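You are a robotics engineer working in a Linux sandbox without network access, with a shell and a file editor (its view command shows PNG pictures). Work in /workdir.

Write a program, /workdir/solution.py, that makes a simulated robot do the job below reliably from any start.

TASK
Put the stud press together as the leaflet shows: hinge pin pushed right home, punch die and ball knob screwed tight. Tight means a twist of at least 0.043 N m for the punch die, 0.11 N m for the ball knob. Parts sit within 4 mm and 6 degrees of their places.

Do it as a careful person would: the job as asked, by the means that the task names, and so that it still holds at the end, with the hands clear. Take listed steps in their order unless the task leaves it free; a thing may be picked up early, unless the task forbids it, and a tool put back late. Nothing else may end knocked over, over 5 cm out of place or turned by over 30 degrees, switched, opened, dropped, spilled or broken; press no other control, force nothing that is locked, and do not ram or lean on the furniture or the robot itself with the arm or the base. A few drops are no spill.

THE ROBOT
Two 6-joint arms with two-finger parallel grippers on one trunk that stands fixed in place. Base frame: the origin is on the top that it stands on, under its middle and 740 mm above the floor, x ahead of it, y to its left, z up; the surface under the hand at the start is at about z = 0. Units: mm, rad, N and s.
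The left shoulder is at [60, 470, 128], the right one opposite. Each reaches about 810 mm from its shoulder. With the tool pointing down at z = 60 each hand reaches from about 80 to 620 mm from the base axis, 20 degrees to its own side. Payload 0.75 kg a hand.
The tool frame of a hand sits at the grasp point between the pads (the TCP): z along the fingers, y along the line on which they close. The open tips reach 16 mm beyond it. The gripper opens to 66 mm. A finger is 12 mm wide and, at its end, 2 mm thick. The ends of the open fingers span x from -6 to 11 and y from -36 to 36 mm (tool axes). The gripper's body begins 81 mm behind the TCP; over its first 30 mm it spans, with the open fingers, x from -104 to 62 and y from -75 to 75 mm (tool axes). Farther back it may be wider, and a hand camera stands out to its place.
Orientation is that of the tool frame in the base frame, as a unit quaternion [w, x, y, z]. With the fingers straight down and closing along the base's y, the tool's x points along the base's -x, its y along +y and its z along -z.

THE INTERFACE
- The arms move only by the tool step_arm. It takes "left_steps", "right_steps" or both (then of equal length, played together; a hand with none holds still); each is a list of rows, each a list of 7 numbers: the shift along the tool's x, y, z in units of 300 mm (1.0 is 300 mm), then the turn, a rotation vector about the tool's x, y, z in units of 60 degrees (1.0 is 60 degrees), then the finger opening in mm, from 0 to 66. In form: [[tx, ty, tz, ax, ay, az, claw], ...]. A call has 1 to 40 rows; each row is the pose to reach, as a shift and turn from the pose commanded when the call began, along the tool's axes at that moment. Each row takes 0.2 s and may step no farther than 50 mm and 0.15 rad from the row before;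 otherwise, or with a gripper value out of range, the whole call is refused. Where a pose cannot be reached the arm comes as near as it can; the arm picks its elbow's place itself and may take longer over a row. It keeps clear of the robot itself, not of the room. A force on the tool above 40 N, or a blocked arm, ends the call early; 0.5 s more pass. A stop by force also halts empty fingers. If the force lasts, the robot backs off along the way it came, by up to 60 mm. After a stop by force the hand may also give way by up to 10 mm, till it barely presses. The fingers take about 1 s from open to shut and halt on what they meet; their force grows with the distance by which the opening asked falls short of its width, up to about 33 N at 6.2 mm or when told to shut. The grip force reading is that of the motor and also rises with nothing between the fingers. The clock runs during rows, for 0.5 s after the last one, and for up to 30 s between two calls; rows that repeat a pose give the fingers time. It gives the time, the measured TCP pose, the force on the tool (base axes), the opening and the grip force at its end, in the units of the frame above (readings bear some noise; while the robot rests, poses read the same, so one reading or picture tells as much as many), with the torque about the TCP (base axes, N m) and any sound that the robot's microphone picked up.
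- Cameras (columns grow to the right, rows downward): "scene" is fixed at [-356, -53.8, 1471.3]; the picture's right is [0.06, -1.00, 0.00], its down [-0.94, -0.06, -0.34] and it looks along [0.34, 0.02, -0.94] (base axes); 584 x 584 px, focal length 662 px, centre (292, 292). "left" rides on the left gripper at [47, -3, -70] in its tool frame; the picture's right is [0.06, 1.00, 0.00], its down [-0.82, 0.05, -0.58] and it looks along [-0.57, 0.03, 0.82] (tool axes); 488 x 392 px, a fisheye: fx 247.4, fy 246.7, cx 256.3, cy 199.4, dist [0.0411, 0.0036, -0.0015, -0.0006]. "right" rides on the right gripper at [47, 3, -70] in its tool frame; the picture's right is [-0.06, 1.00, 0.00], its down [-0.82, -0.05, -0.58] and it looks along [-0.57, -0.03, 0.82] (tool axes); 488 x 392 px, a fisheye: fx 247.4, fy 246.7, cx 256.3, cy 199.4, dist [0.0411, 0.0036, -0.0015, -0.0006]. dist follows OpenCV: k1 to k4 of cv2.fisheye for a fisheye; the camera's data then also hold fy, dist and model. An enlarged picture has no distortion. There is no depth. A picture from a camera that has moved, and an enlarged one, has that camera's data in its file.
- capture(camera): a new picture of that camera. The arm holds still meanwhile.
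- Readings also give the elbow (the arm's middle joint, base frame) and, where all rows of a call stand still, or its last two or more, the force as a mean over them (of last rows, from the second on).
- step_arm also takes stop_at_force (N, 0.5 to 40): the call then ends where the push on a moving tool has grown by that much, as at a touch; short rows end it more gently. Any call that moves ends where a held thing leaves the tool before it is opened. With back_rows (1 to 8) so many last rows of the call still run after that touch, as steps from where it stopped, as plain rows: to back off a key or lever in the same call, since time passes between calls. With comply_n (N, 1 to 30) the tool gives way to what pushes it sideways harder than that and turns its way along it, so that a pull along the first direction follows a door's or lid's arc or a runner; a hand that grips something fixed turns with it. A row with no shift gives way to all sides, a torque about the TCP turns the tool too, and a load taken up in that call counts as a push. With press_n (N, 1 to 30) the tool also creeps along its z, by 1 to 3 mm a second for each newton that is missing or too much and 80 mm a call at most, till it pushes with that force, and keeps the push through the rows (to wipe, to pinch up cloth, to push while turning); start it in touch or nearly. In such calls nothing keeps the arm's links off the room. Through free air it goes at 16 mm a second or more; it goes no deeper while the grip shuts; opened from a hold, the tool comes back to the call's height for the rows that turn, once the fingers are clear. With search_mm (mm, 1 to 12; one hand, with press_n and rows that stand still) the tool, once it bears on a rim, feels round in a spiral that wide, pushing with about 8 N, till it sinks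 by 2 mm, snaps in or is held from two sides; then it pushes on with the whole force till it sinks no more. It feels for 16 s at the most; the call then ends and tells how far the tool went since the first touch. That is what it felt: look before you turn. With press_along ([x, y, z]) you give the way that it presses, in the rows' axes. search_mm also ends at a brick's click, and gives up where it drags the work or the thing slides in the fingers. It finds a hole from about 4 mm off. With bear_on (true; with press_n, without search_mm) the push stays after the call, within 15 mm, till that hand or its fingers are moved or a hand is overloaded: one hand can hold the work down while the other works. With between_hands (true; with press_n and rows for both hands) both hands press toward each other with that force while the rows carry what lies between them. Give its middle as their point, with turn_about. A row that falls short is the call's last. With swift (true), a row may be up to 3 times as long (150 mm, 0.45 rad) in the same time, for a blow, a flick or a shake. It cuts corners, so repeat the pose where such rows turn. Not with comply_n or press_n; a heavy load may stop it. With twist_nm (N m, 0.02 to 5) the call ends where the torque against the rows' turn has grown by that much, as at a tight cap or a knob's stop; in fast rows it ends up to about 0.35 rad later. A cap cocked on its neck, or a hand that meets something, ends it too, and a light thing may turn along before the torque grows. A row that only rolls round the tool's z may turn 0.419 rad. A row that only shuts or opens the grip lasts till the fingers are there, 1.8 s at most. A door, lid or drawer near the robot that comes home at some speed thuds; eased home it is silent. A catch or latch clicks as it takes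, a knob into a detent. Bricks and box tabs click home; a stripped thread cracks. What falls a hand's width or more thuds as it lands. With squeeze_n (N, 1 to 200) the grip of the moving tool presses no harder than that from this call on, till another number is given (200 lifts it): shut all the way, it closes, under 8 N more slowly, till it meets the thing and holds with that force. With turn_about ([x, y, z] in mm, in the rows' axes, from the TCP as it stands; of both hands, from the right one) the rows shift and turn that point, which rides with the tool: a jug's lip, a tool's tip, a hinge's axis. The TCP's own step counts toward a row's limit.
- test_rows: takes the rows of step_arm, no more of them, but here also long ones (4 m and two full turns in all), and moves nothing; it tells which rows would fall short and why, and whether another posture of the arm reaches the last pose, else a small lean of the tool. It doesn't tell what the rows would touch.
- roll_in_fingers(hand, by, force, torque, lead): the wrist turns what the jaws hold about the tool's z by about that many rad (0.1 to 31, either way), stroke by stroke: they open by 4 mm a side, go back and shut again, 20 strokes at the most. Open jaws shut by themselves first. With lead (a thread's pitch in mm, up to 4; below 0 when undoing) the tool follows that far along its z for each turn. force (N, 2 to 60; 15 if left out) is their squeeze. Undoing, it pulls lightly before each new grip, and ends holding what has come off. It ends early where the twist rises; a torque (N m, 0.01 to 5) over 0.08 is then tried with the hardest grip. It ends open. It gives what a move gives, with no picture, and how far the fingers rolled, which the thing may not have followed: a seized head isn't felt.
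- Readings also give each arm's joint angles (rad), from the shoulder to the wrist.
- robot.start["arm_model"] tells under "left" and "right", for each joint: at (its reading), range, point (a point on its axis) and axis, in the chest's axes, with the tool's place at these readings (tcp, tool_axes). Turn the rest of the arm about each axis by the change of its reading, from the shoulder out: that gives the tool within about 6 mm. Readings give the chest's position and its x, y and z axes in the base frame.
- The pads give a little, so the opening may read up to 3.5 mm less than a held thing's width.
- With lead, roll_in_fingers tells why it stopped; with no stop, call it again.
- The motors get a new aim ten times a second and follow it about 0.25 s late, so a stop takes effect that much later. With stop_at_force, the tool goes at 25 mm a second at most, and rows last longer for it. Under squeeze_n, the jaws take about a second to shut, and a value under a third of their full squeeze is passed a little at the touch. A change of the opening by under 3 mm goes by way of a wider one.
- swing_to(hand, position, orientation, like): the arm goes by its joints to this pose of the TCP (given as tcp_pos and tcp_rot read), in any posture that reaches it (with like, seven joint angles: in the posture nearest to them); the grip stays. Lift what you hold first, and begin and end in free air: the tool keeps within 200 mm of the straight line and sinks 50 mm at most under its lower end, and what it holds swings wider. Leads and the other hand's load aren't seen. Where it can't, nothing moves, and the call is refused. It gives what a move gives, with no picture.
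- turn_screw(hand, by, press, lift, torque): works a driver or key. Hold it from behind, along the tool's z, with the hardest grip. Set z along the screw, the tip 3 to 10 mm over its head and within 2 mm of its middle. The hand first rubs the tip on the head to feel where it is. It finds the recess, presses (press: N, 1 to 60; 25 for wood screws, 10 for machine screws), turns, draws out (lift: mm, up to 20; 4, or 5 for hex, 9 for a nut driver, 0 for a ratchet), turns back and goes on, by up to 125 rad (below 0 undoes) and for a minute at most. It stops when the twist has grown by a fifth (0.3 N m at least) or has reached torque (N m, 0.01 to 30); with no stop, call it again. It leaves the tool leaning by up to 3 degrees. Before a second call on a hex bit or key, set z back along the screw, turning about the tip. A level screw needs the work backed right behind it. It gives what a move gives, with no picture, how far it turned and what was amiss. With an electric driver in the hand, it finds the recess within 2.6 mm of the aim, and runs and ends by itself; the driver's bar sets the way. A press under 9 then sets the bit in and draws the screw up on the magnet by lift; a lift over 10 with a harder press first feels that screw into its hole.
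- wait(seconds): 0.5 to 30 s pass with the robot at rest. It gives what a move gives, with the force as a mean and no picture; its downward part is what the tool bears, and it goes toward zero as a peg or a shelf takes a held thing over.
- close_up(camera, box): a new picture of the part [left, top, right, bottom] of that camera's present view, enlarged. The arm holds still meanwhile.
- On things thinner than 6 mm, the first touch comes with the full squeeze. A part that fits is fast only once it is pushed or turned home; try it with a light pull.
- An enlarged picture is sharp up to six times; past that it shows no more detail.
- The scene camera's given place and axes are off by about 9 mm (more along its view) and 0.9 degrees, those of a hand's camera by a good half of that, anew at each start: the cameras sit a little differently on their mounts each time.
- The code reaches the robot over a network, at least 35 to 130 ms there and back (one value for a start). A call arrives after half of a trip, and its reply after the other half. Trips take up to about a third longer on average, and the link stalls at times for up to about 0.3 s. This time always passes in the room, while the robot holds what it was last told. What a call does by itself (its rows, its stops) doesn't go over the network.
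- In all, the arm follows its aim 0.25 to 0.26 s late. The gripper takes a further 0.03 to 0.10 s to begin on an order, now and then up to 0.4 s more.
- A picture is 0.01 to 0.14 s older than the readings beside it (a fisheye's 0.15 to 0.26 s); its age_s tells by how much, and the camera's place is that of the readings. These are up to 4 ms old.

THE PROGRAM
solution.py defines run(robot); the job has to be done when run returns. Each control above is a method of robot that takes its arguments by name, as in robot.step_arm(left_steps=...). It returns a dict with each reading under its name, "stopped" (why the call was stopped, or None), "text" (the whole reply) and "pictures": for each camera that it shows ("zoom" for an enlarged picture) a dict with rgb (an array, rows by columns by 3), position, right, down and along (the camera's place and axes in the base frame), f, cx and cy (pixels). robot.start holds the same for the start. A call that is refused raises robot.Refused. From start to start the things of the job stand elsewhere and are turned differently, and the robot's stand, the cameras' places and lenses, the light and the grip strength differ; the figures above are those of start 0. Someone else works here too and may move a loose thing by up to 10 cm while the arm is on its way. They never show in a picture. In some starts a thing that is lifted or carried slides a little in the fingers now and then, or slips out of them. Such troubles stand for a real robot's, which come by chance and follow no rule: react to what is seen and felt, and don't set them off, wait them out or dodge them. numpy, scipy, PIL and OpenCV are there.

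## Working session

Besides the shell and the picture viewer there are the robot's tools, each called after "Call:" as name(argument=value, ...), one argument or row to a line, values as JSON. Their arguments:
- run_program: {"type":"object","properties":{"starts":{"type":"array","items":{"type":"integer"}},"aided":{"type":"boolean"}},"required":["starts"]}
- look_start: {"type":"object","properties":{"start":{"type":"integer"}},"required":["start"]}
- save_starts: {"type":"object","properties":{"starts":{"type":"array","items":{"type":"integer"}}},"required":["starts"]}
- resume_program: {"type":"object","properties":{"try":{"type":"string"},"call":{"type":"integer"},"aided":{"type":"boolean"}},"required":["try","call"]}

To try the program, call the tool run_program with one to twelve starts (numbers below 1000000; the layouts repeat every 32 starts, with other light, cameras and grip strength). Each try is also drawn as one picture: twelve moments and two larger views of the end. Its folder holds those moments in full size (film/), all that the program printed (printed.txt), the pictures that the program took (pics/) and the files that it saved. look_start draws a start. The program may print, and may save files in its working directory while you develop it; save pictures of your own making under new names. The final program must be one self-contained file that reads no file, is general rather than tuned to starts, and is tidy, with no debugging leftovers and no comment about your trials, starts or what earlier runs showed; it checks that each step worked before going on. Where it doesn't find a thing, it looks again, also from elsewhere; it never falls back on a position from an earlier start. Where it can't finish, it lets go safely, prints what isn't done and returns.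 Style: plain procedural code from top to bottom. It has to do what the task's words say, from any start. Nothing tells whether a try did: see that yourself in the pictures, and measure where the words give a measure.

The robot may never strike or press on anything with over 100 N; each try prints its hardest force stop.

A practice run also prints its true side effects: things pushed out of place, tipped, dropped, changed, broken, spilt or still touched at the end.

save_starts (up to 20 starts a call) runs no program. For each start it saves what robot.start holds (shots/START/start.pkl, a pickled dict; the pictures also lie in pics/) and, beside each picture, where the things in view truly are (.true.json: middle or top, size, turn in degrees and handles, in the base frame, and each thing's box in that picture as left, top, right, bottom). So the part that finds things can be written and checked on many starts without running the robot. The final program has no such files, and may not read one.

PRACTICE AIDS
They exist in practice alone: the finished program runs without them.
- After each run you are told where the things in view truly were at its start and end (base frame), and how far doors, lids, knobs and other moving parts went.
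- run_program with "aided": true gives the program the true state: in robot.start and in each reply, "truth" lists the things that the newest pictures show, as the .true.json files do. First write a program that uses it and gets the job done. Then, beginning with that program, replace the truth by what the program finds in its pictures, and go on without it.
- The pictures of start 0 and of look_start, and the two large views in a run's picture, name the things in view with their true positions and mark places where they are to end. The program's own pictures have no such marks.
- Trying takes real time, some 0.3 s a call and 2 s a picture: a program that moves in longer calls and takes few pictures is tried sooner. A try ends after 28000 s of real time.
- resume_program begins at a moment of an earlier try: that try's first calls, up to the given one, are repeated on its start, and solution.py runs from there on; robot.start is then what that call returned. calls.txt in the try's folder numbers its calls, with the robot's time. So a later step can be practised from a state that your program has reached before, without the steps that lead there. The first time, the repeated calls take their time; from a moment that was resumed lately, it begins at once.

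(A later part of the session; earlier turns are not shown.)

```bash
cd /workdir && ls && wc -l src/*.py
```

```text
dev
pics
runs
shots
solution.py
src
src_047
src_049
src_050
src_051
start0
   111 src/a_math.py
   106 src/b_arm.py
   171 src/c_shape.py
   198 src/d_image.py
   175 src/e_things.py
   282 src/f_motion.py
   246 src/g_sight.py
   347 src/h_search.py
   222 src/i_hold.py
   137 src/j_frame.py
   194 src/k_fetch.py
   503 src/l_steps.py
  2692 total
```

```bash
cd /workdir && cat src/a_math.py src/b_arm.py src/c_shape.py
```

```text
"""Puts the stud press together: cup die, spring, ram, punch die, lever, hinge pin, ball knob.

Lengths are in mm, angles in rad, poses are 4 x 4 matrices in the base frame.
"""
from contextlib import suppress
from types import SimpleNamespace

import cv2
import numpy as np
from scipy.spatial.transform import Rotation

HANDS = ("left", "right")
EX, EY, EZ = np.eye(3)
DEG = np.pi / 180


# ---------------------------------------------------------------- poses

def unit(v):
    v = np.asarray(v, float)
    return v / np.maximum(np.linalg.norm(v, axis=-1, keepdims=True), 1e-12)


def norm(v):
    return np.linalg.norm(v, axis=-1)


def wrap(angle):
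    return (angle + np.pi) % (2 * np.pi) - np.pi


def heading(angle):
    return np.stack([np.cos(angle), np.sin(angle), 0 * np.asarray(angle, float)], -1)


def azimuth(v):
    return np.arctan2(v[..., 1], v[..., 0])


def rotation(vector):
    return cv2.Rodrigues(np.array(vector, float))[0]


def rotvec(R):
    return Rotation.from_matrix(R[..., :3, :3]).as_rotvec()


def pose(R=np.eye(3), p=(0, 0, 0)):
    T = np.zeros(np.broadcast_shapes(np.shape(R)[:-2], np.shape(p)[:-1]) + (4, 4))
    T[..., :3, :3], T[..., :3, 3], T[..., 3, 3] = R, p, 1
    return T


def shift(x, y, z):
    return pose(p=np.stack(np.broadcast_arrays(x, y, z), -1))


def turn(axis, angle):
    """The turn, or an array of turns, about a unit axis through the origin."""
    K, angle = np.cross(np.eye(3), axis), np.asarray(angle, float)[..., None, None]
    return pose(np.eye(3) + np.sin(angle) * K + (1 - np.cos(angle)) * (K @ K))


SPINS = turn(EZ, np.arange(0, 360, 10) * DEG)


def standing(x, y, z=0.0, yaw=0.0):
    return shift(x, y, z) @ turn(EZ, yaw)


def aimed(z, x, p=(0, 0, 0)):
    """The pose at p with this z axis, and its x axis as near to x as can be."""
    z = unit(z)
    y = unit(np.cross(z, x))
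    return pose(np.stack(np.broadcast_arrays(np.cross(y, z), y, z), -1), p)


def inv(T):
    R = np.swapaxes(T[..., :3, :3], -1, -2)
    return pose(R, -(R @ T[..., :3, 3:])[..., 0])


def apply(T, points):
    """The points, given in the axes of T (or of each T), in the outer axes."""
    moved = np.asarray(points, float) @ np.swapaxes(T[..., :3, :3], -1, -2)
    return moved + (T[..., None, :3, 3] if T.ndim > 2 and np.ndim(points) > 1 else T[..., :3, 3])


def nudge(T, d):
    """T shifted by d[:3] and turned by d[3:] about its own origin, in the outer axes."""
    return pose(rotation(d[3:]) @ T[:3, :3], T[:3, 3] + d[:3])


def offset(A, B):
    """The nudge that takes pose A to pose B."""
    return np.concatenate([B[..., :3, 3] - A[..., :3, 3], rotvec(B @ inv(A))], -1)


def between(A, B, share):
    return nudge(A, offset(A, B) * share)


def angle_between(a, b):
    return np.arccos(np.clip(np.dot(unit(a), unit(b)), -1, 1))


def carry(arm):
    """Maps a nudge at one point to the nudge of a point that lies this far from it."""
    M = np.eye(6)
    M[:3, 3:] = np.cross(np.eye(3), arm).T
    return M


# ---------------------------------------------------------------- the arms and their errors

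SHOULDER = {"left": np.array([60.0, 470.0, 128.0]), "right": np.array([60.0, -470.0, 128.0])}
JOINT_SIGN = {"left": np.array([-1, 1, 1, -1, 1, -1.0]), "right": np.ones(6)}
UPPER_ARM, FOREARM, HAND_LENGTH, CRANK = 305.9, 299.9, 199.8, 0.1961
JOINT_LOW = np.array([-2.4, -1.7, 0.55, -2.95, 0.2, -2.95])
JOINT_HIGH = np.array([2.4, 1.15, 2.95, 2.95, 2.12, 2.95])
STIFFNESS = np.array([65.0, 265.0, 227.0, 32.0, 55.0, 10.4])  # N m / rad

# From shoulder to TCP: (turns or slides, axis, joint, fixed value, how far off it may be).
CHAIN = [(0, 0, None, 0, 1.0), (0, 1, None, 0, 1.0), (0, 2, None, 0, 1.0),
         (1, 0, None, 0, 0.003), (1, 1, None, 0, 0.003), (1, 2, 0, 0, 0.03),
         (1, 0, None, 0, 0.002), (1, 1, 1, CRANK, 0.02), (0, 2, None, UPPER_ARM, 1.0),
         (1, 0, None, 0, 0.002), (1, 1, 2, -CRANK, 0.02), (0, 2, None, FOREARM, 1.0),
         (1, 2, 3, 0, 0.05), (1, 0, None, 0, 0.002), (1, 1, 4, 0, 0.04),
         (1, 0, None, 0, 0.002), (1, 2, 5, 0, 0.05), (0, 2, None, HAND_LENGTH, 0.3)]
JOINT_LINKS = [i for i, link in enumerate(CHAIN) if link[2] is not None]
MOUNT_DOUBT = [5.0] * 3 + [0.008] * 3
ARM_DOUBT = np.array([link[4] for link in CHAIN] + MOUNT_DOUBT)


def chain_pose(hand, q, errors):
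    """The TCP at motor angles q, and its nudge for a unit of each error."""
    R, p = np.eye(3), SHOULDER[hand]
    axes, points = [], []
    for (turns, axis, joint, value, _), error in zip(CHAIN, errors):
        value = value + error + (0 if joint is None else q[joint])
        axes.append(R[:, axis])
        points.append(p)
        if turns:
            R = R @ rotation(np.eye(3)[axis] * value)
        else:
            p = p + R[:, axis] * value
    axes = np.array(axes)
    turning = np.array([[link[0]] for link in CHAIN])
    moves = np.where(turning, np.cross(axes, p - np.array(points)), axes)
    return pose(R, p), np.hstack([moves, axes * turning]).T


def arm_points(hand, q):
    """Elbow, wrist and TCP pose of the ideal arm, for one posture or an array of them."""
    q = np.moveaxis(q, -1, 0)
    T = turn(EZ, q[0])
    elbow = SHOULDER[hand] + (T @ turn(EY, q[1] + CRANK))[..., :3, 2] * UPPER_ARM
    T = T @ turn(EY, q[1] + q[2])
    wrist = elbow + T[..., :3, 2] * FOREARM
    T = T @ turn(EZ, q[3]) @ turn(EY, q[4]) @ turn(EZ, q[5])
    return elbow, wrist, pose(T[..., :3, :3], wrist + T[..., :3, 2] * HAND_LENGTH)


def ideal_pose(hand, q):
    return arm_points(hand, q)[2]


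def ideal_joints(hand, T):
    """The ideal arm's angles for T, with the elbow up; a straight arm where T is too far."""
    d = T[..., :3, 3] - HAND_LENGTH * T[..., :3, 2] - SHOULDER[hand]
    far = np.clip(norm(d), 30, UPPER_ARM + FOREARM - 0.01)
    rise = np.arctan2(norm(d[..., :2]), d[..., 2])
    upper = rise - np.arccos((UPPER_ARM ** 2 + far ** 2 - FOREARM ** 2) / (2 * UPPER_ARM * far))
    fore = rise + np.arccos((FOREARM ** 2 + far ** 2 - UPPER_ARM ** 2) / (2 * FOREARM * far))
    M = turn(EY, -fore) @ turn(EZ, -azimuth(d)) @ T
    return np.stack([azimuth(d), upper - CRANK, fore - upper + CRANK,
                     np.arctan2(M[..., 1, 2], M[..., 0, 2]), np.arccos(np.clip(M[..., 2, 2], -1, 1)),
                     np.arctan2(M[..., 2, 1], -M[..., 2, 0])], -1)


def joint_room(hand, q):
    """How far each posture is from the ends of the joints' ranges and from above the shoulder."""
    wrist = arm_points(hand, q)[1] - SHOULDER[hand]
    out = np.sum(wrist * heading(q[..., 0]), -1)
    return np.minimum(np.minimum(q - JOINT_LOW, JOINT_HIGH - q).min(-1), (out - 110) / 300)


arms = {hand: SimpleNamespace(errors=np.zeros(len(ARM_DOUBT)), play=np.zeros(6), drag=np.full(6, 0.9),
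                              opening=66.0, wide=0, held=None, way_out=None, greens=[]) for hand in HANDS}


def tool_pose(hand, q=None):
    """Where the TCP truly is, by what is known of the arm's errors."""
    return chain_pose(hand, arms[hand].q if q is None else q, arms[hand].errors)[0]


def rough_joints(hand, T):
    """Motor angles for T, or an array of poses, to about a millimetre."""
    return ideal_joints(hand, T) - arms[hand].errors[JOINT_LINKS]


def exact_joints(hand, T):
    q = rough_joints(hand, T)
    for _ in range(2):
        reached, rates = chain_pose(hand, q, arms[hand].errors)
        q = q + np.clip(np.linalg.lstsq(rates[:, JOINT_LINKS], offset(reached, T), rcond=1e-6)[0], -0.1, 0.1)
    return q


def motor_angles(hand, reply):
    """The motor angles that agree best with the rounded readings of joints and TCP."""
    q = np.delete(reply[hand + "_joint angles"], 2) * JOINT_SIGN[hand]
    read = pose(Rotation.from_quat(np.roll(reply[hand + "_tcp_rot"], -1)).as_matrix(), reply[hand + "_tcp_pos"])
    reached, rates = chain_pose(hand, q, np.zeros(len(CHAIN)))
    weight = 1 / np.array([0.1] * 3 + [6e-4] * 3 + [3e-4] * 6)
    A, b = np.vstack([rates[:, JOINT_LINKS], np.eye(6)]), np.append(offset(reached, read), np.zeros(6))
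    return q + np.linalg.lstsq(A * weight[:, None], b * weight, rcond=None)[0]


# ---------------------------------------------------------------- shapes

def arc(x, y, radius, start=0.0, end=360.0, step=10.0):
    angles = np.linspace(start, end, max(2, int(round(abs(end - start) / step)) + 1)) * DEG
    points = np.stack([x + radius * np.cos(angles), y + radius * np.sin(angles)], 1)
    return points[:-1] if end - start == 360 else points


def prism(outline, low, high, T=np.eye(4), bevel=0.0):
    """An outline in the xy plane of T, drawn out along its z; `bevel` rounds its edges."""
    corners = np.vstack(outline).astype(float)
    ahead = np.roll(corners, -1, 0)
    if np.sum(corners[:, 0] * ahead[:, 1] - corners[:, 1] * ahead[:, 0]) < 0:
        corners = corners[::-1]
    along = unit(np.roll(corners, -1, 0) - corners)
    out = np.stack([along[:, 1], -along[:, 0]], 1)
    before = np.roll(out, 1, 0)
    corners = corners - bevel * (out + before) / (1 + np.sum(out * before, 1))[:, None]
    box = np.array([[*corners.min(0) - bevel, low], [*corners.max(0) + bevel, high]])
    return dict(corners=corners, out=out, low=low + bevel, high=high - bevel, T=T, bevel=bevel, box=box)


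def rod(radius, low, high, T=np.eye(4), bevel=0.0, step=10):
    return dict(prism([arc(0, 0, radius * (1 + (step * DEG) ** 2 / 24), step=step)], low, high, T, bevel), radius=radius - bevel)


def block(low, high, T=np.eye(4), bevel=0.0):
    outline = [(low[0], low[1]), (high[0], low[1]), (high[0], high[1]), (low[0], high[1])]
    return dict(prism(outline, low[2], high[2], T, bevel), square=True)


def shape(solids, spacing, rings=(), **traits):
    """Solids together with points on their edges: place, direction, both faces' normals, bevel.

    `rings` are circles on its faces, such as the mouths of holes: a radius and a pose each.
    """
    rows = []
    for solid in solids:
        a, out = solid["corners"], np.pad(solid["out"], ((0, 0), (0, 1)))
        low, high, edges = solid["low"], solid["high"], []
        for i in range(len(a)):
            b = a[(i + 1) % len(a)]
            edges.append(([*a[i], low], [*b, low], out[i], -EZ))
            edges.append(([*a[i], high], [*b, high], out[i], EZ))
            if np.cross(out[i - 1], out[i])[2] > 0:
                edges.append(([*a[i], low], [*a[i], high], out[i - 1], out[i]))
        R = solid["T"][:3, :3]
        for start, end, one, other in edges:
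            start, end = apply(solid["T"], [start, end])
            count = max(1, int(round(norm(end - start) / spacing)))
            rows += [[*(start + (end - start) * (k + 0.5) / count), *unit(end - start),
                      *R @ one, *R @ other, solid["bevel"]] for k in range(count)]
    marks = []
    for radius, T in rings:
        spokes = T @ turn(EZ, np.linspace(0, 2 * np.pi, int(7 * radius / spacing) + 8, endpoint=False))
        marks += [[*apply(S, radius * EX), *S[:3, 1], *S[:3, 2], *-S[:3, 0]] for S in spokes]
    edges = np.array(rows)
    low, high = edges[:, :3].min(0) - edges[0, 12], edges[:, :3].max(0) + edges[0, 12]
    return dict(solids=solids, edges=edges, marks=np.reshape(marks, (-1, 12)), middle=(low + high) / 2,
                radius=norm(high - low) / 2, **traits)


def ray_depth(solids, eye, targets):
    """How far each line from the eye runs before it meets a solid; its target lies at 1."""
    depth = np.full(len(targets), 1e6)
    for solid in solids:
        back = inv(solid["T"])
        o = apply(back, eye)
        d = apply(back, targets) - o
        d[np.abs(d) < 1e-9] = 1e-9
        ends = (solid["box"] - o)[:, None] / d
        i = np.flatnonzero(np.maximum(ends.min(0).max(1), 0) < np.minimum(ends.max(0).min(1), depth))
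        if not len(i):
            continue
        ends = np.array([[solid["low"] - o[2]], [solid["high"] - o[2]]]) / d[i, 2]
        first, last, d = np.maximum(ends.min(0), 0), ends.max(0), d[i, :2]
        square = np.sum(d * d, 1)
        if "radius" in solid:
            nearest = -(d @ o[:2]) / square
            half = nearest ** 2 - (o[:2] @ o[:2] - solid["radius"] ** 2) / square
            first = np.maximum(first, nearest - np.sqrt(np.abs(half)))
            last = np.where(half > 0, np.minimum(last, nearest + np.sqrt(np.abs(half))), -1)
        else:
            a = solid["corners"] - o[:2]
            side, along = d[:, :1] * a[:, 1] - d[:, 1:] * a[:, 0], d @ a.T / square[:, None]
            side2, along2 = np.roll(side, -1, 1), np.roll(along, -1, 1)
            crosses = (side > 0) != (side2 > 0)
            t = along + (along2 - along) * side / np.where(crosses, side - side2, 1)
            t = np.where(crosses & (t > first[:, None]), t, np.inf)
            first = np.where(np.isfinite(t).sum(1) % 2, first, t.min(1))
        depth[i] = np.minimum(depth[i], np.where(first < last, first, 1e6))
    return depth


def ball_outline(radius, flat, eye):
    """The outline of a ball that is cut off so far below its middle."""
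    spokes, lean = (aimed(eye, (0.3, 0.5, 0.7)) @ turn(EZ, np.arange(0, 360, 5) * DEG))[:, :3], radius / norm(eye)
    points = radius * (np.sqrt(max(1 - lean ** 2, 0)) * spokes[..., 0] + lean * unit(eye))
    keep = points[:, 2] > 0.5 - flat
    return points[keep], spokes[keep, :, 1], spokes[keep, :, 0]


def edge_outline(model, eye):
    """The edges that make a model's outline; if it asks for `inner`, also its creases and inner outlines."""
    edges, inner = model["edges"], model.get("inner", False)
    sight = eye - edges[:, :3]
    one, other = np.sum(edges[:, 6:9] * sight, 1) > 0, np.sum(edges[:, 9:12] * sight, 1) > 0
    rim = one != other
    keep = rim | (inner & one & other & (np.sum(edges[:, 6:9] * edges[:, 9:12], 1) < 0.5))
    edges, sight, rim = edges[keep], sight[keep], rim[keep]
    middle = unit(edges[:, 6:9] + edges[:, 9:12])
    out = unit(np.cross(edges[:, 3:6], sight))
    out *= np.where(np.sum(out * middle, 1) < 0, -1, 1)[:, None]
    lift = np.where(rim[:, None], out, middle)
    points = edges[:, :3] + lift * edges[:, 12:]
    if inner:
        free = ray_depth(model["solids"], eye, points + 0.4 * lift) > 1
    else:
        beyond = np.vstack([points + 0.4 * lift, points + 2.0 * lift])
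        free = ray_depth(model["solids"], eye, beyond).reshape(2, -1).min(0) > 1e5
    return points[free], edges[free, 3:6], out[free]


def contour(model, eye):
    """Points of the model's outline and rings as seen from the eye, their direction and outward normal."""
    points, along, out = ball_outline(*model["ball"], eye) if "ball" in model else edge_outline(model, eye)
    marks = model["marks"]
    marks = marks[np.sum(unit(eye - marks[:, :3]) * marks[:, 6:9], 1) > 0.25]
    if len(marks):
        marks = marks[ray_depth(model["solids"], eye, marks[:, :3] + 1.5 * marks[:, 6:9]) > 1]
        inward = unit(np.cross(marks[:, 3:6], eye - marks[:, :3]))
        inward *= np.sign(np.sum(inward * marks[:, 9:], 1))[:, None]
        return np.vstack([points, marks[:, :3]]), np.vstack([along, marks[:, 3:6]]), np.vstack([out, inward])
    return points, along, out


def placed(solids, T):
    return [dict(solid, T=T @ solid["T"]) for solid in solids]


def distance_to(solids, points, far=1e3):
    """Each point's distance from the nearest solid, up to `far`; negative inside."""
    best = np.full(len(points), float(far))
    for solid in solids:
        low, high = solid["box"]
        middle = apply(solid["T"], (low + high) / 2)
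        extent = np.abs(solid["T"][:3, :3]) @ (high - low) / 2 + far
        i = np.flatnonzero(np.abs(points[:, 2] - middle[2]) < extent[2])
        i = i[np.all(np.abs(points[i, :2] - middle[:2]) < extent[:2], 1)]
        if not len(i):
            continue
        p = apply(inv(solid["T"]), points[i])
        if "radius" in solid:
            side = norm(p[:, :2]) - solid["radius"]
        elif "square" in solid:
            over = np.abs(p[:, :2] - (low + high)[:2] / 2) - (high - low)[:2] / 2 + solid["bevel"]
            side = norm(np.maximum(over, 0)) + np.minimum(over.max(1), 0)
        else:
            a = solid["corners"]
            run, d = np.roll(a, -1, 0) - a, p[:, None, :2] - a
            t = np.clip(np.sum(d * run, 2) / np.sum(run * run, 1), 0, 1)
            side = norm(d - t[..., None] * run).min(1)
            crosses = (d[..., 1] < 0) != (d[..., 1] < run[:, 1])
            left = (run[:, 0] * d[..., 1] - run[:, 1] * d[..., 0]) * run[:, 1] > 0
            side = np.where(np.sum(crosses & left, 1) % 2, -side, side)
        cap = np.maximum(solid["low"] - p[:, 2], p[:, 2] - solid["high"])
        gap = np.hypot(np.maximum(side, 0), np.maximum(cap, 0)) + np.minimum(np.maximum(side, cap), 0)
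        best[i] = np.minimum(best[i], gap - solid["bevel"])
    return best
```

```bash
cd /workdir && cat src/e_things.py src/f_motion.py
```

```text
# ---------------------------------------------------------------- the things and the room

# The frame's axes: x to its front, y to its left, z up the ram's axis from the table.
SIDEWAYS = aimed(-EY, EX)
ANVIL_TOP, HEAD_BOTTOM, HEAD_TOP = 35.1, 99.9, 149.7
HINGE = np.array([-53.6, 0.0, 198.3])
FRAME_MIDDLE = shift(-35, 0, 0)
CHEEK = [(-38, 148), arc(HINGE[0], HINGE[2], 12.9, 3, 177, 15), (-69.4, 148)]
FRAME = [prism([arc(37, 34, 18, 0, 90, 15), arc(-107, 34, 18, 90, 180, 15), arc(-107, -34, 18, 180, 270, 15),
                arc(37, -34, 18, 270, 360, 15)], 1.8, 15.4, bevel=2),
         prism([(-119.2, 12), (-48.9, 12), (-72, 35.8), (-74, 43.8), arc(-58, 92.1, 16, 180, 100, 20), (-16.3, 114),
                (-16.3, 149.4), arc(-81, 119.4, 30, 90, 175, 17)], -15.1, 15.1, SIDEWAYS, 1),
         rod(18.8, HEAD_BOTTOM, HEAD_TOP, bevel=0.6),
         prism(CHEEK, 5.4, 15.3, SIDEWAYS, 0.5), prism(CHEEK, -15.3, -5.4, SIDEWAYS, 0.5)]
FRAME_OUTLINE = shape(FRAME, 4, tint=blue)
FRAME_HOLES = [(5.4, shift(0, 0, ANVIL_TOP)), (8.4, shift(0, 0, HEAD_TOP)), (8.4, aimed(-EZ, EX, HEAD_BOTTOM * EZ))]
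FRAME_HOLES += [(4.1, aimed(side * EY, EX, HINGE + side * 15.3 * EY)) for side in (-1, 1)]

# A round part's z is its axis, with the end that is low or goes in first at 0; the knob's 0 is its middle.
# Its `colours` each reach up to a height on that axis.
# The lever's origin is its eye; its x points to the bend and its y to the side to which it bends.
STUD = aimed(heading(30 * DEG), EZ, (186.3, 62.7, 0))
LEVER = [arc(0, 0, 10.1, 90, 270, 15), (80.8, -10), (189.8, 56.6), (182.8, 68.8), (75.1, 10)]


def tray(x, y):
    """The floor and the rim of a tray with these half sizes."""
    rims = [((-x, -y), (4.5 - x, y)), ((x - 4.5, -y), (x, y)), ((-x, -y), (x, 4.5 - y)), ((-x, y - 4.5), (x, y))]
    return [block((-x, -y, 0), (x, y, 6))] + [block((*a, 0), (*b, 11)) for a, b in rims]


MODELS = {
    "frame": shape(FRAME + [rod(17.8, 15, ANVIL_TOP)], 2.5, FRAME_HOLES, inner=True),
    "cup": shape([rod(5, 0, 16, bevel=1.2), rod(11, 15, 28.8, bevel=0.8)], 1.5, inner=True, colours=[(brass, 99)]),
    "spring": shape([rod(11.1, 0, 30, bevel=1.2)], 1.5, [(8.8, shift(0, 0, 28.8)), (8.8, aimed(-EZ, EX, 1.2 * EZ))],
                    colours=[(grey, 99)]),
    "ram": shape([rod(8, 0, 88.5, bevel=0.8), rod(13.6, 87.7, 95.8, bevel=0.6)], 2, inner=True, colours=[(grey, 99)]),
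    "punch": shape([rod(2.95, 1.2, 10, bevel=0.3), rod(2.1, 0.5, 2), rod(7.55, 9, 28.2, bevel=0.2), rod(5.8, 20, 30.2)], 1.2,
                   inner=True, colours=[(brass, 99)]),
    "pin": shape([rod(3.9, 0, 41, bevel=2), rod(7.85, 38.6, 56.2, bevel=0.6)], 1.5, inner=True,
                 colours=[(shiny, 38), (dark, 99)]),
    "knob": shape([rod(16.6, -16.6, 16.6, bevel=16.59), rod(13, -10, 10), rod(8, -14, 14)], 1.5,
                  [(4.4, aimed(-EZ, EX, -14.4 * EZ))], ball=(16.6, 14.4), colours=[(red, 99)]),
    "lever": shape([prism(LEVER, -5, 5), rod(3.85, -1, 12, STUD, 1, 30)], 1.5,
                   [(4.2, shift(0, 0, 5)), (4.2, aimed(-EZ, EX, -5 * EZ))], inner=True, colours=[(grey, 99)]),
    "die tray": shape(tray(112.5, 80) + [block((-40, -60, 6), (80, 60, 46)), block((-95, -20, 6), (-65, 20, 14)),
                                        rod(7.5, 46, 58, shift(-15, -35, 0), 0.8)], 5,
                      [(8.4, shift(55, 35, 46)), (4.4, shift(55, -35, 46)), (7.9, shift(-80, 0, 14))], inner=True),
    "lever tray": shape(tray(140, 95) + [block((x - 5, -62, 6), (x + 5, 62, 18)) for x in (-50, 80)]
                        + [rod(3, 6, 18, shift(-92, 55, 0))], 6, inner=True),
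    "leaflet": shape([prism([(0, 0), (193, 0), (147, 267), (140, 267)], -210, 210, SIDEWAYS)], 5,
                     tint=white),
}

TABLE = [block((-900, -1200, -300), (1200, 1200, 0))]
ROOM = [block((-900, 600, 0), (1200, 1200, 1500)), block((660, -1200, 0), (1200, 1200, 1500)),
        rod(48, 0, 130), rod(38, 0, 1500), block((-120, -34, 0), (0, 34, 1500))]
ROOM += [rod(radius, 0, height, standing(*SHOULDER[hand][:2])) for hand in HANDS
         for radius, height in ((112, 25), (70, 170))]

# Until they are found, these things count as filling all the room that they may take.
UNSEEN = {"frame": [block((40, -150, 0), (350, 170, 215))], "die tray": [block((-100, 0, 0), (350, 420, 105))],
          "lever tray": [block((-100, -400, 0), (350, 0, 45))],
          "leaflet": [prism([(285, 0), (600, 0), (600, 270), (430, 270)], -360, 360, SIDEWAYS)]}

# Where each part belongs, in the frame's axes and in the leaflet's order. The lever rests on the ram.
LEVER_PLACE = shift(*HINGE) @ SIDEWAYS @ turn(EZ, -1.1 * DEG)
PLACES = {"cup": shift(0, 0, ANVIL_TOP - 15), "spring": shift(0, 0, HEAD_TOP), "ram": shift(0, 0, 92),
          "punch": aimed(-EZ, EX, 100.5 * EZ), "lever": LEVER_PLACE, "pin": aimed(EY, EX, HINGE - 23.3 * EY),
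          "knob": LEVER_PLACE @ STUD @ shift(0, 0, 15)}

# The lever has play in its hinge, and may stand aside by so much.
SWAYS = turn(EY, np.array([0, -1.5, 1.5, -3, 3]) * DEG)

# The poses of the things that are known, the last poses of those that have gone, and the parts on the frame.
world, mislaid, mounted = {}, {}, []


def note_frame(T):
    """Notes the frame's pose, and with it those of the parts on it."""
    world.update({name: T @ PLACES[name] for name in mounted}, frame=T)


def place_of(name):
    """Where a part belongs. The knob's place swings with the lever."""
    if name == "knob" and "lever" in mounted:
        return world["lever"] @ inv(LEVER_PLACE) @ PLACES[name]
    return world["frame"] @ PLACES[name]


def forget(name):
    """Notes that a thing is no longer where it was."""
    if name in world:
        mislaid[name] = world.pop(name)
    if name in mounted:
        mounted.remove(name)


def obstacles(skip=(), unseen=True):
    """The solids of the room and of the things on the table."""
    solids = ROOM + TABLE * ("table" not in skip)
    solids += [solid for name in UNSEEN if unseen and name not in world for solid in UNSEEN[name]]
    return solids + [solid for name, T in world.items() if name not in skip for solid in placed(MODELS[name]["solids"], T)]


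# How far the middle of the fingers lies beside the TCP.
PAD_X = 2.5

# The hand's body as tapered rods in the tool's axes: two ends and two radii each.
BODY = [((-8, -62, -80), (-8, 62, -80), 15, 15), ((8, -62, -80), (8, 62, -80), 15, 15),
        ((0, -42, -108), (0, 42, -108), 27, 27), ((0, 0, -125), (0, 0, -200), 36, 42),
        ((25, 0, -89), (51, 0, -87), 7, 14), ((-42, 0, -128), (-84, 0, -122), 18, 31)]


def hand_balls(opening):
    """Balls that fill the hand, in the tool's axes: middle and radius."""
    fingers = [((PAD_X + 3.8 * x, side * (opening / 2 + 1.2), 14), (PAD_X + 17 * x, side * (opening / 2 + 17), -55), 2, 10)
               for side in (-1, 1) for x in (-1, 0, 1)]
    balls = []
    for a, b, ra, rb in BODY + fingers:
        count = int(norm(np.subtract(a, b)) / (0.6 * (ra + rb))) + 2
        balls.append(np.linspace((*a, ra), (*b, rb), count))
    return np.vstack(balls)


def finger_solids(gap):
    """The two fingers, a little enlarged, in the tool's axes."""
    return [block((-6.5 - 0.28 * up, gap / 2 - 0.5, 17 - up), (6.5 + 0.28 * up, gap / 2 + 3 + 0.4 * up, 25 - up), T)
            for up in (8, 16, 24, 32, 40, 48, 56, 64, 72, 80) for T in standing(PAD_X, 0, 0, np.array([0, np.pi]))]


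def limb_solid(a, b, radius):
    T = aimed(np.subtract(b, a), (0.3, 0.5, 0.7), a)
    return rod(radius, -0.85 * radius, norm(np.subtract(b, a)) + 0.85 * radius, T, 0.3 * radius)


def arm_solids(hand, skip=()):
    """The arm where it stands, with what it holds."""
    arm = arms[hand]
    elbow, wrist, _ = arm_points(hand, arm.q + arm.errors[JOINT_LINKS])
    solids = [limb_solid(a, b, (ra + 2 * rb) / 3) for a, b, ra, rb in BODY] + finger_solids(arm.gap)
    if arm.held and arm.held not in skip:
        solids += placed(MODELS[arm.held]["solids"], arm.grip)
    return placed(solids, tool_pose(hand)) + [limb_solid(SHOULDER[hand], elbow, 42), limb_solid(elbow, wrist, 42)]


def other(hand):
    return HANDS[1 - HANDS.index(hand)]


def surroundings(hand, skip=()):
    return obstacles(skip) + ([] if other(hand) in skip else arm_solids(other(hand), skip))


def clearance(hand, q, solids, opening=None, load=None):
    """How far the arm keeps from the solids in each posture, up to 30 mm.

    `load` is the name of a held thing and its pose in the tool's axes.
    """
    elbow, wrist, T = arm_points(hand, np.atleast_2d(q) + arms[hand].errors[JOINT_LINKS])
    balls = hand_balls(arms[hand].opening if opening is None else opening)
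    if load:
        rim = MODELS[load[0]]["edges"][:, :3]
        balls = np.vstack([balls, np.pad(apply(load[1], rim[::len(rim) // 60 + 1]), ((0, 0), (0, 1)))])
    share = np.linspace(0, 1, 8)[:, None]
    links = [elbow[:, None] + (wrist - elbow)[:, None] * share,
             elbow[:, None] + (SHOULDER[hand] - elbow)[:, None] * share[1:4]]
    points = np.concatenate([apply(T, balls[:, :3])] + links, 1)
    radii = np.append(balls[:, 3], [42.0] * 11)
    gaps = np.zeros(points.shape[:2])
    for group, far in ((radii <= 10, 40), (radii > 10, 72)):
        gaps[:, group] = distance_to(solids, points[:, group].reshape(-1, 3), far).reshape(len(T), -1)
    return np.minimum((gaps - radii).min(1), 30)


# ---------------------------------------------------------------- moving

class Setback(Exception):
    """A step did not work out."""


link = SimpleNamespace(robot=None, dice=np.random.default_rng(0))


def take_readings(reply):
    for hand, arm in arms.items():
        arm.q = motor_angles(hand, reply)
        arm.goal = getattr(arm, "goal", arm.q)
        arm.gap, arm.squeeze = reply[hand + "_finger_gap"], reply[hand + "_finger_force"]
        arm.force, arm.torque = np.array(reply[hand + "_contact_force"]), np.array(reply[hand + "_torque"])
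    return reply


def send(hand, rows, **options):
    """Moves one arm, and makes sure that both hands still have what they held."""
    reply, mover = take_readings(link.robot.step_arm(**{hand + "_steps": rows}, **options)), arms[hand]
    if reply["stopped"]:
        mover.goal, mover.play = mover.q, np.zeros(6)
    for side, arm in arms.items():
        told = side == hand and "left the tool" in (reply["stopped"] or "")
        if arm.held and (told or arm.gap < arm.width - 5):
            name, arm.held = arm.held, None
            mover.goal = mover.goal if reply["stopped"] else mover.q
            mislaid[name] = tool_pose(side) @ arm.grip
            raise Setback(f"the {name} slipped out of the {side} hand")
    return reply


def give(hand, q):
    """How far each joint sags under the arm's weight, and half the width of the band in which friction holds it."""
    elbow, wrist, T = arm_points(hand, q)
    fore, tool = unit(wrist - elbow), T[:3, 2]
    wrist_loads = -np.cross([fore, unit(np.cross(fore, tool)), tool], 6.4 * tool - 1.6 * T[:3, 0])[:, 2]
    elbow, wrist, tip = (np.array([elbow, wrist, T[:3, 3]]) - SHOULDER[hand]) @ heading(q[0]) / 1000
    upper, lower = 0.7 * elbow + 1.2 * wrist + 0.5 * tip, 1.2 * wrist + 0.5 * tip - 1.7 * elbow
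    sag = np.array([0, 24 * upper, 20 * lower, *wrist_loads])
    band = np.array([5.0, 3.0 + 10 * abs(upper), 4.8 + 6 * abs(lower), 3.0, 2.6, 5.0])
    return sag / 1000, band * arms[hand].drag / 1000


def motor_aim(hand, q, play):
    """What the motors must be told, to stand at q with their friction taken up by so much."""
    sag, band = give(hand, q)
    return q - sag + play * band


def rows_between(start, poses, opening):
    steps = inv(start) @ poses
    return np.column_stack([steps[:, :3, 3] / 300, rotvec(steps) / (60 * DEG), [opening] * len(steps)]).tolist()


def drive(hand, path, opening=None, rest=0, lean=False, **options):
    """Leads the motors through the postures of `path`, one a row, making up for each joint's sag and friction.

    The path counts from where the arm stands; with `lean`, from where it was last sent,
    so that a push on something stays on.
    """
    arm = arms[hand]
    arm.opening = float(np.clip(arm.opening if opening is None else opening, 0, 66))
    if not lean:
        arm.play = np.clip(arm.play + 0.6 * (arm.goal - arm.q) / give(hand, arm.q)[1], -1, 1)
        arm.goal = arm.q
    aims, play, path = [motor_aim(hand, arm.goal, arm.play)], arm.play, list(path) or [arm.goal if lean else arm.q]
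    for q in path + path[-1:] * rest:
        play, arm.goal = np.clip(play + (q - arm.goal) / 5e-4, -1, 1), q
        aim = motor_aim(hand, q, play)
        step = offset(ideal_pose(hand, aims[-1]), ideal_pose(hand, aim))
        aims += list(np.linspace(aims[-1], aim, int(max(norm(step[:3]) / 46, norm(step[3:]) / 0.138)) + 2)[1:])
    arm.play, arm.swing, poses = play, play - arm.play, ideal_pose(hand, np.array(aims))
    for first in range(0, len(poses) - 1, 40):
        reply = send(hand, rows_between(poses[first], poses[first + 1:first + 41], arm.opening), **options)
        if reply["stopped"]:
            break
    return reply


def pushing(hand, T, force, point):
    """The posture to aim at, so that the soft arm has its tool at T and pushes with this force (N) at this point."""
    q = exact_joints(hand, T)
    rates = carry(point - T[:3, 3]) @ chain_pose(hand, q, arms[hand].errors)[1][:, JOINT_LINKS]
    return q + force @ rates[:3] / 1000 / STIFFNESS


def load_of(hand):
    return (arms[hand].held, arms[hand].grip) if arms[hand].held else None


def paced(hand, corners, solids):
    """Rows along straight lines in joint space that start and end gently and pass the solids slowly."""
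    fine = np.vstack([corners[:1]] + [np.linspace(a, b, 41)[1:] for a, b in zip(corners, corners[1:])])
    poses = ideal_pose(hand, fine)
    steps = offset(poses[:-1], poses[1:])
    cost = np.max([norm(steps[:, :3]) / 38, norm(steps[:, 3:]) / 0.115, np.abs(np.diff(fine, axis=0)).max(1) / 0.17], 0)
    cost *= 1 + 2 * ramp(clearance(hand, fine[1:], solids, load=load_of(hand)), 30, 12)
    done = np.append(0, np.cumsum(cost + 1e-9))
    count = int(done[-1] + 2.2)
    speed = np.minimum(np.minimum(np.arange(count) + 1, count - np.arange(count)) / 2.5, 1)
    marks = np.cumsum(speed) / speed.sum() * done[-1]
    return np.stack([np.interp(marks, done, column) for column in fine.T], 1)


def side_step(hand, q):
    """A random posture near q, mostly higher up or drawn back."""
    dice, T = link.dice, ideal_pose(hand, q)
    kind, size = dice.integers(5), dice.uniform(0.3, 1.5)
    if kind == 0:
        return ideal_joints(hand, moved(back(T, 50 * size), z=dice.uniform(0, 30)))
    if kind == 1:
        return ideal_joints(hand, moved(T, *size * dice.normal((0, 0, 60), 30)))
    if kind == 2:
        return q + size * dice.normal((0, -0.15, 0, 0, 0, 0), 0.04)
    if kind == 3:
        return q + size * dice.normal((0, -0.1, 0, 0, 0, 0), (0.12, 0.12, 0.15, 0.3, 0.3, 0.5))
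    return q + (dice.uniform(JOINT_LOW, JOINT_HIGH) - q) * 0.3 * size


def find_route(hand, start, end, solids):
    """Corners of a way through joint space that keeps clear of the solids, or None."""
    room = min(joint_room(hand, start), 0) - 0.03
    ends = clearance(hand, [start, end], solids, load=load_of(hand))
    scale, margin = np.array([600, 600, 500, 220, 220, 110]), 22

    def free(a, b):
        q = np.linspace(a, b, int(norm((b - a) * scale) / 16) + 2)
        need = [gap - 2 + 0.004 * margin * np.maximum(norm((q - tip) * scale) - 25, 0) for gap, tip in zip(ends, (start, end))]
        need = np.minimum(np.minimum(*need), margin)
        return np.all(joint_room(hand, q) > room) and all(
            np.all(clearance(hand, q[part], solids, load=load_of(hand)) > need[part])
            for part in (slice(None, None, -4), slice(None)))

    if free(start, end):
        return [start, end]
    trees = [[[start]], [[end]]]
    for count in range(900):
        margin = 22 - count / 75
        grown, facing = trees[count % 2], trees[1 - count % 2]
        base = grown[link.dice.integers(len(grown))]
        q = side_step(hand, base[-1])
        if free(base[-1], q):
            grown.append(base + [q])
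            for branch in sorted(facing, key=lambda way: norm((way[-1] - q) * scale))[:2]:
                if free(q, branch[-1]):
                    route = grown[-1] + branch[::-1]
                    route = route[::-1] if count % 2 else route
                    for i in range(len(route) - 2, 0, -1):
                        if free(route[i - 1], route[i + 1]):
                            del route[i]
                    return route
    return None


def go_to_best(hand, poses, cost, skip=(), opening=None, rest=0):
    """Travels through free air to the cheapest pose that there is a way to, and tells which it was."""
    solids = surroundings(hand, skip)
    arms[hand].opening = arms[hand].opening if opening is None else opening
    for i in np.argsort(cost)[:5]:
        route = np.isfinite(cost[i]) and find_route(hand, arms[hand].q, exact_joints(hand, poses[i]), solids)
        if route:
            reply = drive(hand, paced(hand, np.array(route), solids), rest=rest)
            if reply["stopped"]:
                raise Setback(f"the {hand} arm was stopped on its way: {reply['stopped']}")
            return i
    raise Setback(f"the {hand} arm has no free way")


def travel(hand, target, **options):
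    go_to_best(hand, [target], [0], **options)


def line(hand, start, end, step, pivot=np.eye(4)):
    """Postures in which a point of the tool goes straight from one pose to another."""
    a, b = start @ pivot, end @ pivot
    d = offset(a, b)
    count = int(max(norm(d[:3]) / step, norm(d[3:]) / min(0.1, step / 150))) + 1
    return [exact_joints(hand, between(a, b, (k + 1) / count) @ inv(pivot)) for k in range(count)]


def slide(hand, target, step=10.0, lean=False, pivot=np.eye(4), **options):
    """Goes straight to a pose, by so many mm a row."""
    start = tool_pose(hand, arms[hand].goal if lean else None)
    return drive(hand, line(hand, start, target, step, pivot), lean=lean, **options)


def settle(hand, target, within=0.8, tries=6, weights=(1, 1, 1), pivot=np.eye(4)):
    """Corrects the arm until a point of the tool rests at the target, leaving alone the joints that are right.

    From how far a joint falls short where it turns back, its friction is learnt.
    """
    arm = arms[hand]
    aim = exact_joints(hand, target)
    for left in range(tries, -1, -1):
        reached, rates = chain_pose(hand, arm.q, arm.errors)
        miss = offset(reached @ pivot, target @ pivot)
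        there = norm(miss[:3] * weights) < within and norm(miss[3:]) < 0.012 * max(within, 1)
        if there or not left:
            return there
        if norm(miss[:3]) > 6 or norm(miss[3:]) > 0.025 * max(within, 1):
            slide(hand, target, 4, pivot=pivot)
            continue
        rates = carry(reached[:3, :3] @ pivot[:3, 3]) @ rates[:, JOINT_LINKS] * np.append(weights, [60] * 3)[:, None]
        moving = np.abs(aim - arm.q) * norm(rates.T) > np.array([2.0, 2.0, 1.6, 0, 0, 0]) * within
        step = np.zeros(6)
        step[moving] = np.linalg.lstsq(rates[:, moving], rates @ (aim - arm.q), rcond=0.05)[0]
        step[np.abs(step) * norm(rates.T) < 0.3 * within] = 0
        drive(hand, np.linspace(arm.q, arm.q + np.clip(step, -0.06, 0.06), 3)[1:])
        short = np.clip((arm.goal - arm.q) / give(hand, arm.q)[1], -1, 1)
        arm.drag = np.clip(arm.drag * (1 + 0.12 * arm.swing * short), 0.5, 1.4)


def set_fingers(hand, opening, lean=False, **options):
    return drive(hand, [], opening, rest=2, lean=lean, **options)


def roll(hand, angle, step=0.4, **options):
    """Turns the wrist alone, by so many rad a row."""
    arm, count = arms[hand], min(int(abs(angle) / step) + 1, 40)
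    rows = [[0, 0, 0, 0, 0, angle * (k + 1) / count / (60 * DEG), arm.opening] for k in range(count)]
    reply = send(hand, rows, **options)
    if not reply["stopped"]:
        arm.goal, arm.play[5] = arm.goal + angle * np.eye(6)[5], 0
    return reply


def moved(T, x=0.0, y=0.0, z=0.0):
    """T shifted along the base's axes."""
    return shift(x, y, z) @ T


def back(T, distance):
    """T drawn back along its own z."""
    return T @ shift(0, 0, -distance)


def posture_cost(hand, q):
    """Grows toward the ends of the joints' ranges, a straight wrist and a stretched arm."""
    room = joint_room(hand, q)
    cost = 12 * ramp(room, 0.35, 0) ** 2 + 6 * ramp(q[..., 4], 0.7, 0.2) + 4 * ramp(q[..., 2], 1.2, 0.5)
    return np.where(room > 0, cost + 0.4 * np.abs(q[..., 3]) + 0.2 * np.abs(q[..., 5]), np.inf)


def rate_poses(hand, poses, solids, opening=None, load=None, want=15.0, need=2.0):
    """The cost of each row of poses that the arm has to pass in turn; infinite where it cannot."""
    q = rough_joints(hand, poses)
    cost = posture_cost(hand, q).max(1)
    cost[np.abs(np.diff(q, axis=1)).max((1, 2), initial=0) > 1.5] = np.inf
    cost[back(poses, HAND_LENGTH)[..., 2, 3].min(1) < 70] = np.inf
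    gap = np.full(len(q), 30.0)
    for k in range(q.shape[1]):
        i = np.flatnonzero(np.isfinite(cost) & (gap > need))
        if len(i):
            gap[i] = np.minimum(gap[i], clearance(hand, q[i, k], solids, opening, load))
    return np.where(gap > need, cost + 20 * ramp(gap, want, need) ** 2, np.inf)


def circle(hand, tool, axis, radius):
    """Leads the tool once round a small circle about the axis, and back to its middle."""
    spokes = (aimed(axis, (0.3, 0.5, 0.7)) @ SPINS[::3])[:, :3, 0]
    path = [exact_joints(hand, moved(tool, *radius * spoke)) for spoke in [*spokes, spokes[0], np.zeros(3)]]
    drive(hand, path, lean=True)


def park(hand):
    side = np.sign(SHOULDER[hand][1])
    spot_ = aimed(-EZ, -heading(-0.5 * side), (270, 360 * side, 300))
    if norm((spot_ - tool_pose(hand))[:3, 3]) > 25:
        travel(hand, spot_)


def park_both():
    for hand in HANDS:
        park(hand)


def nearer_hand(point):
    return min(HANDS, key=lambda hand: norm(SHOULDER[hand] - point))
```

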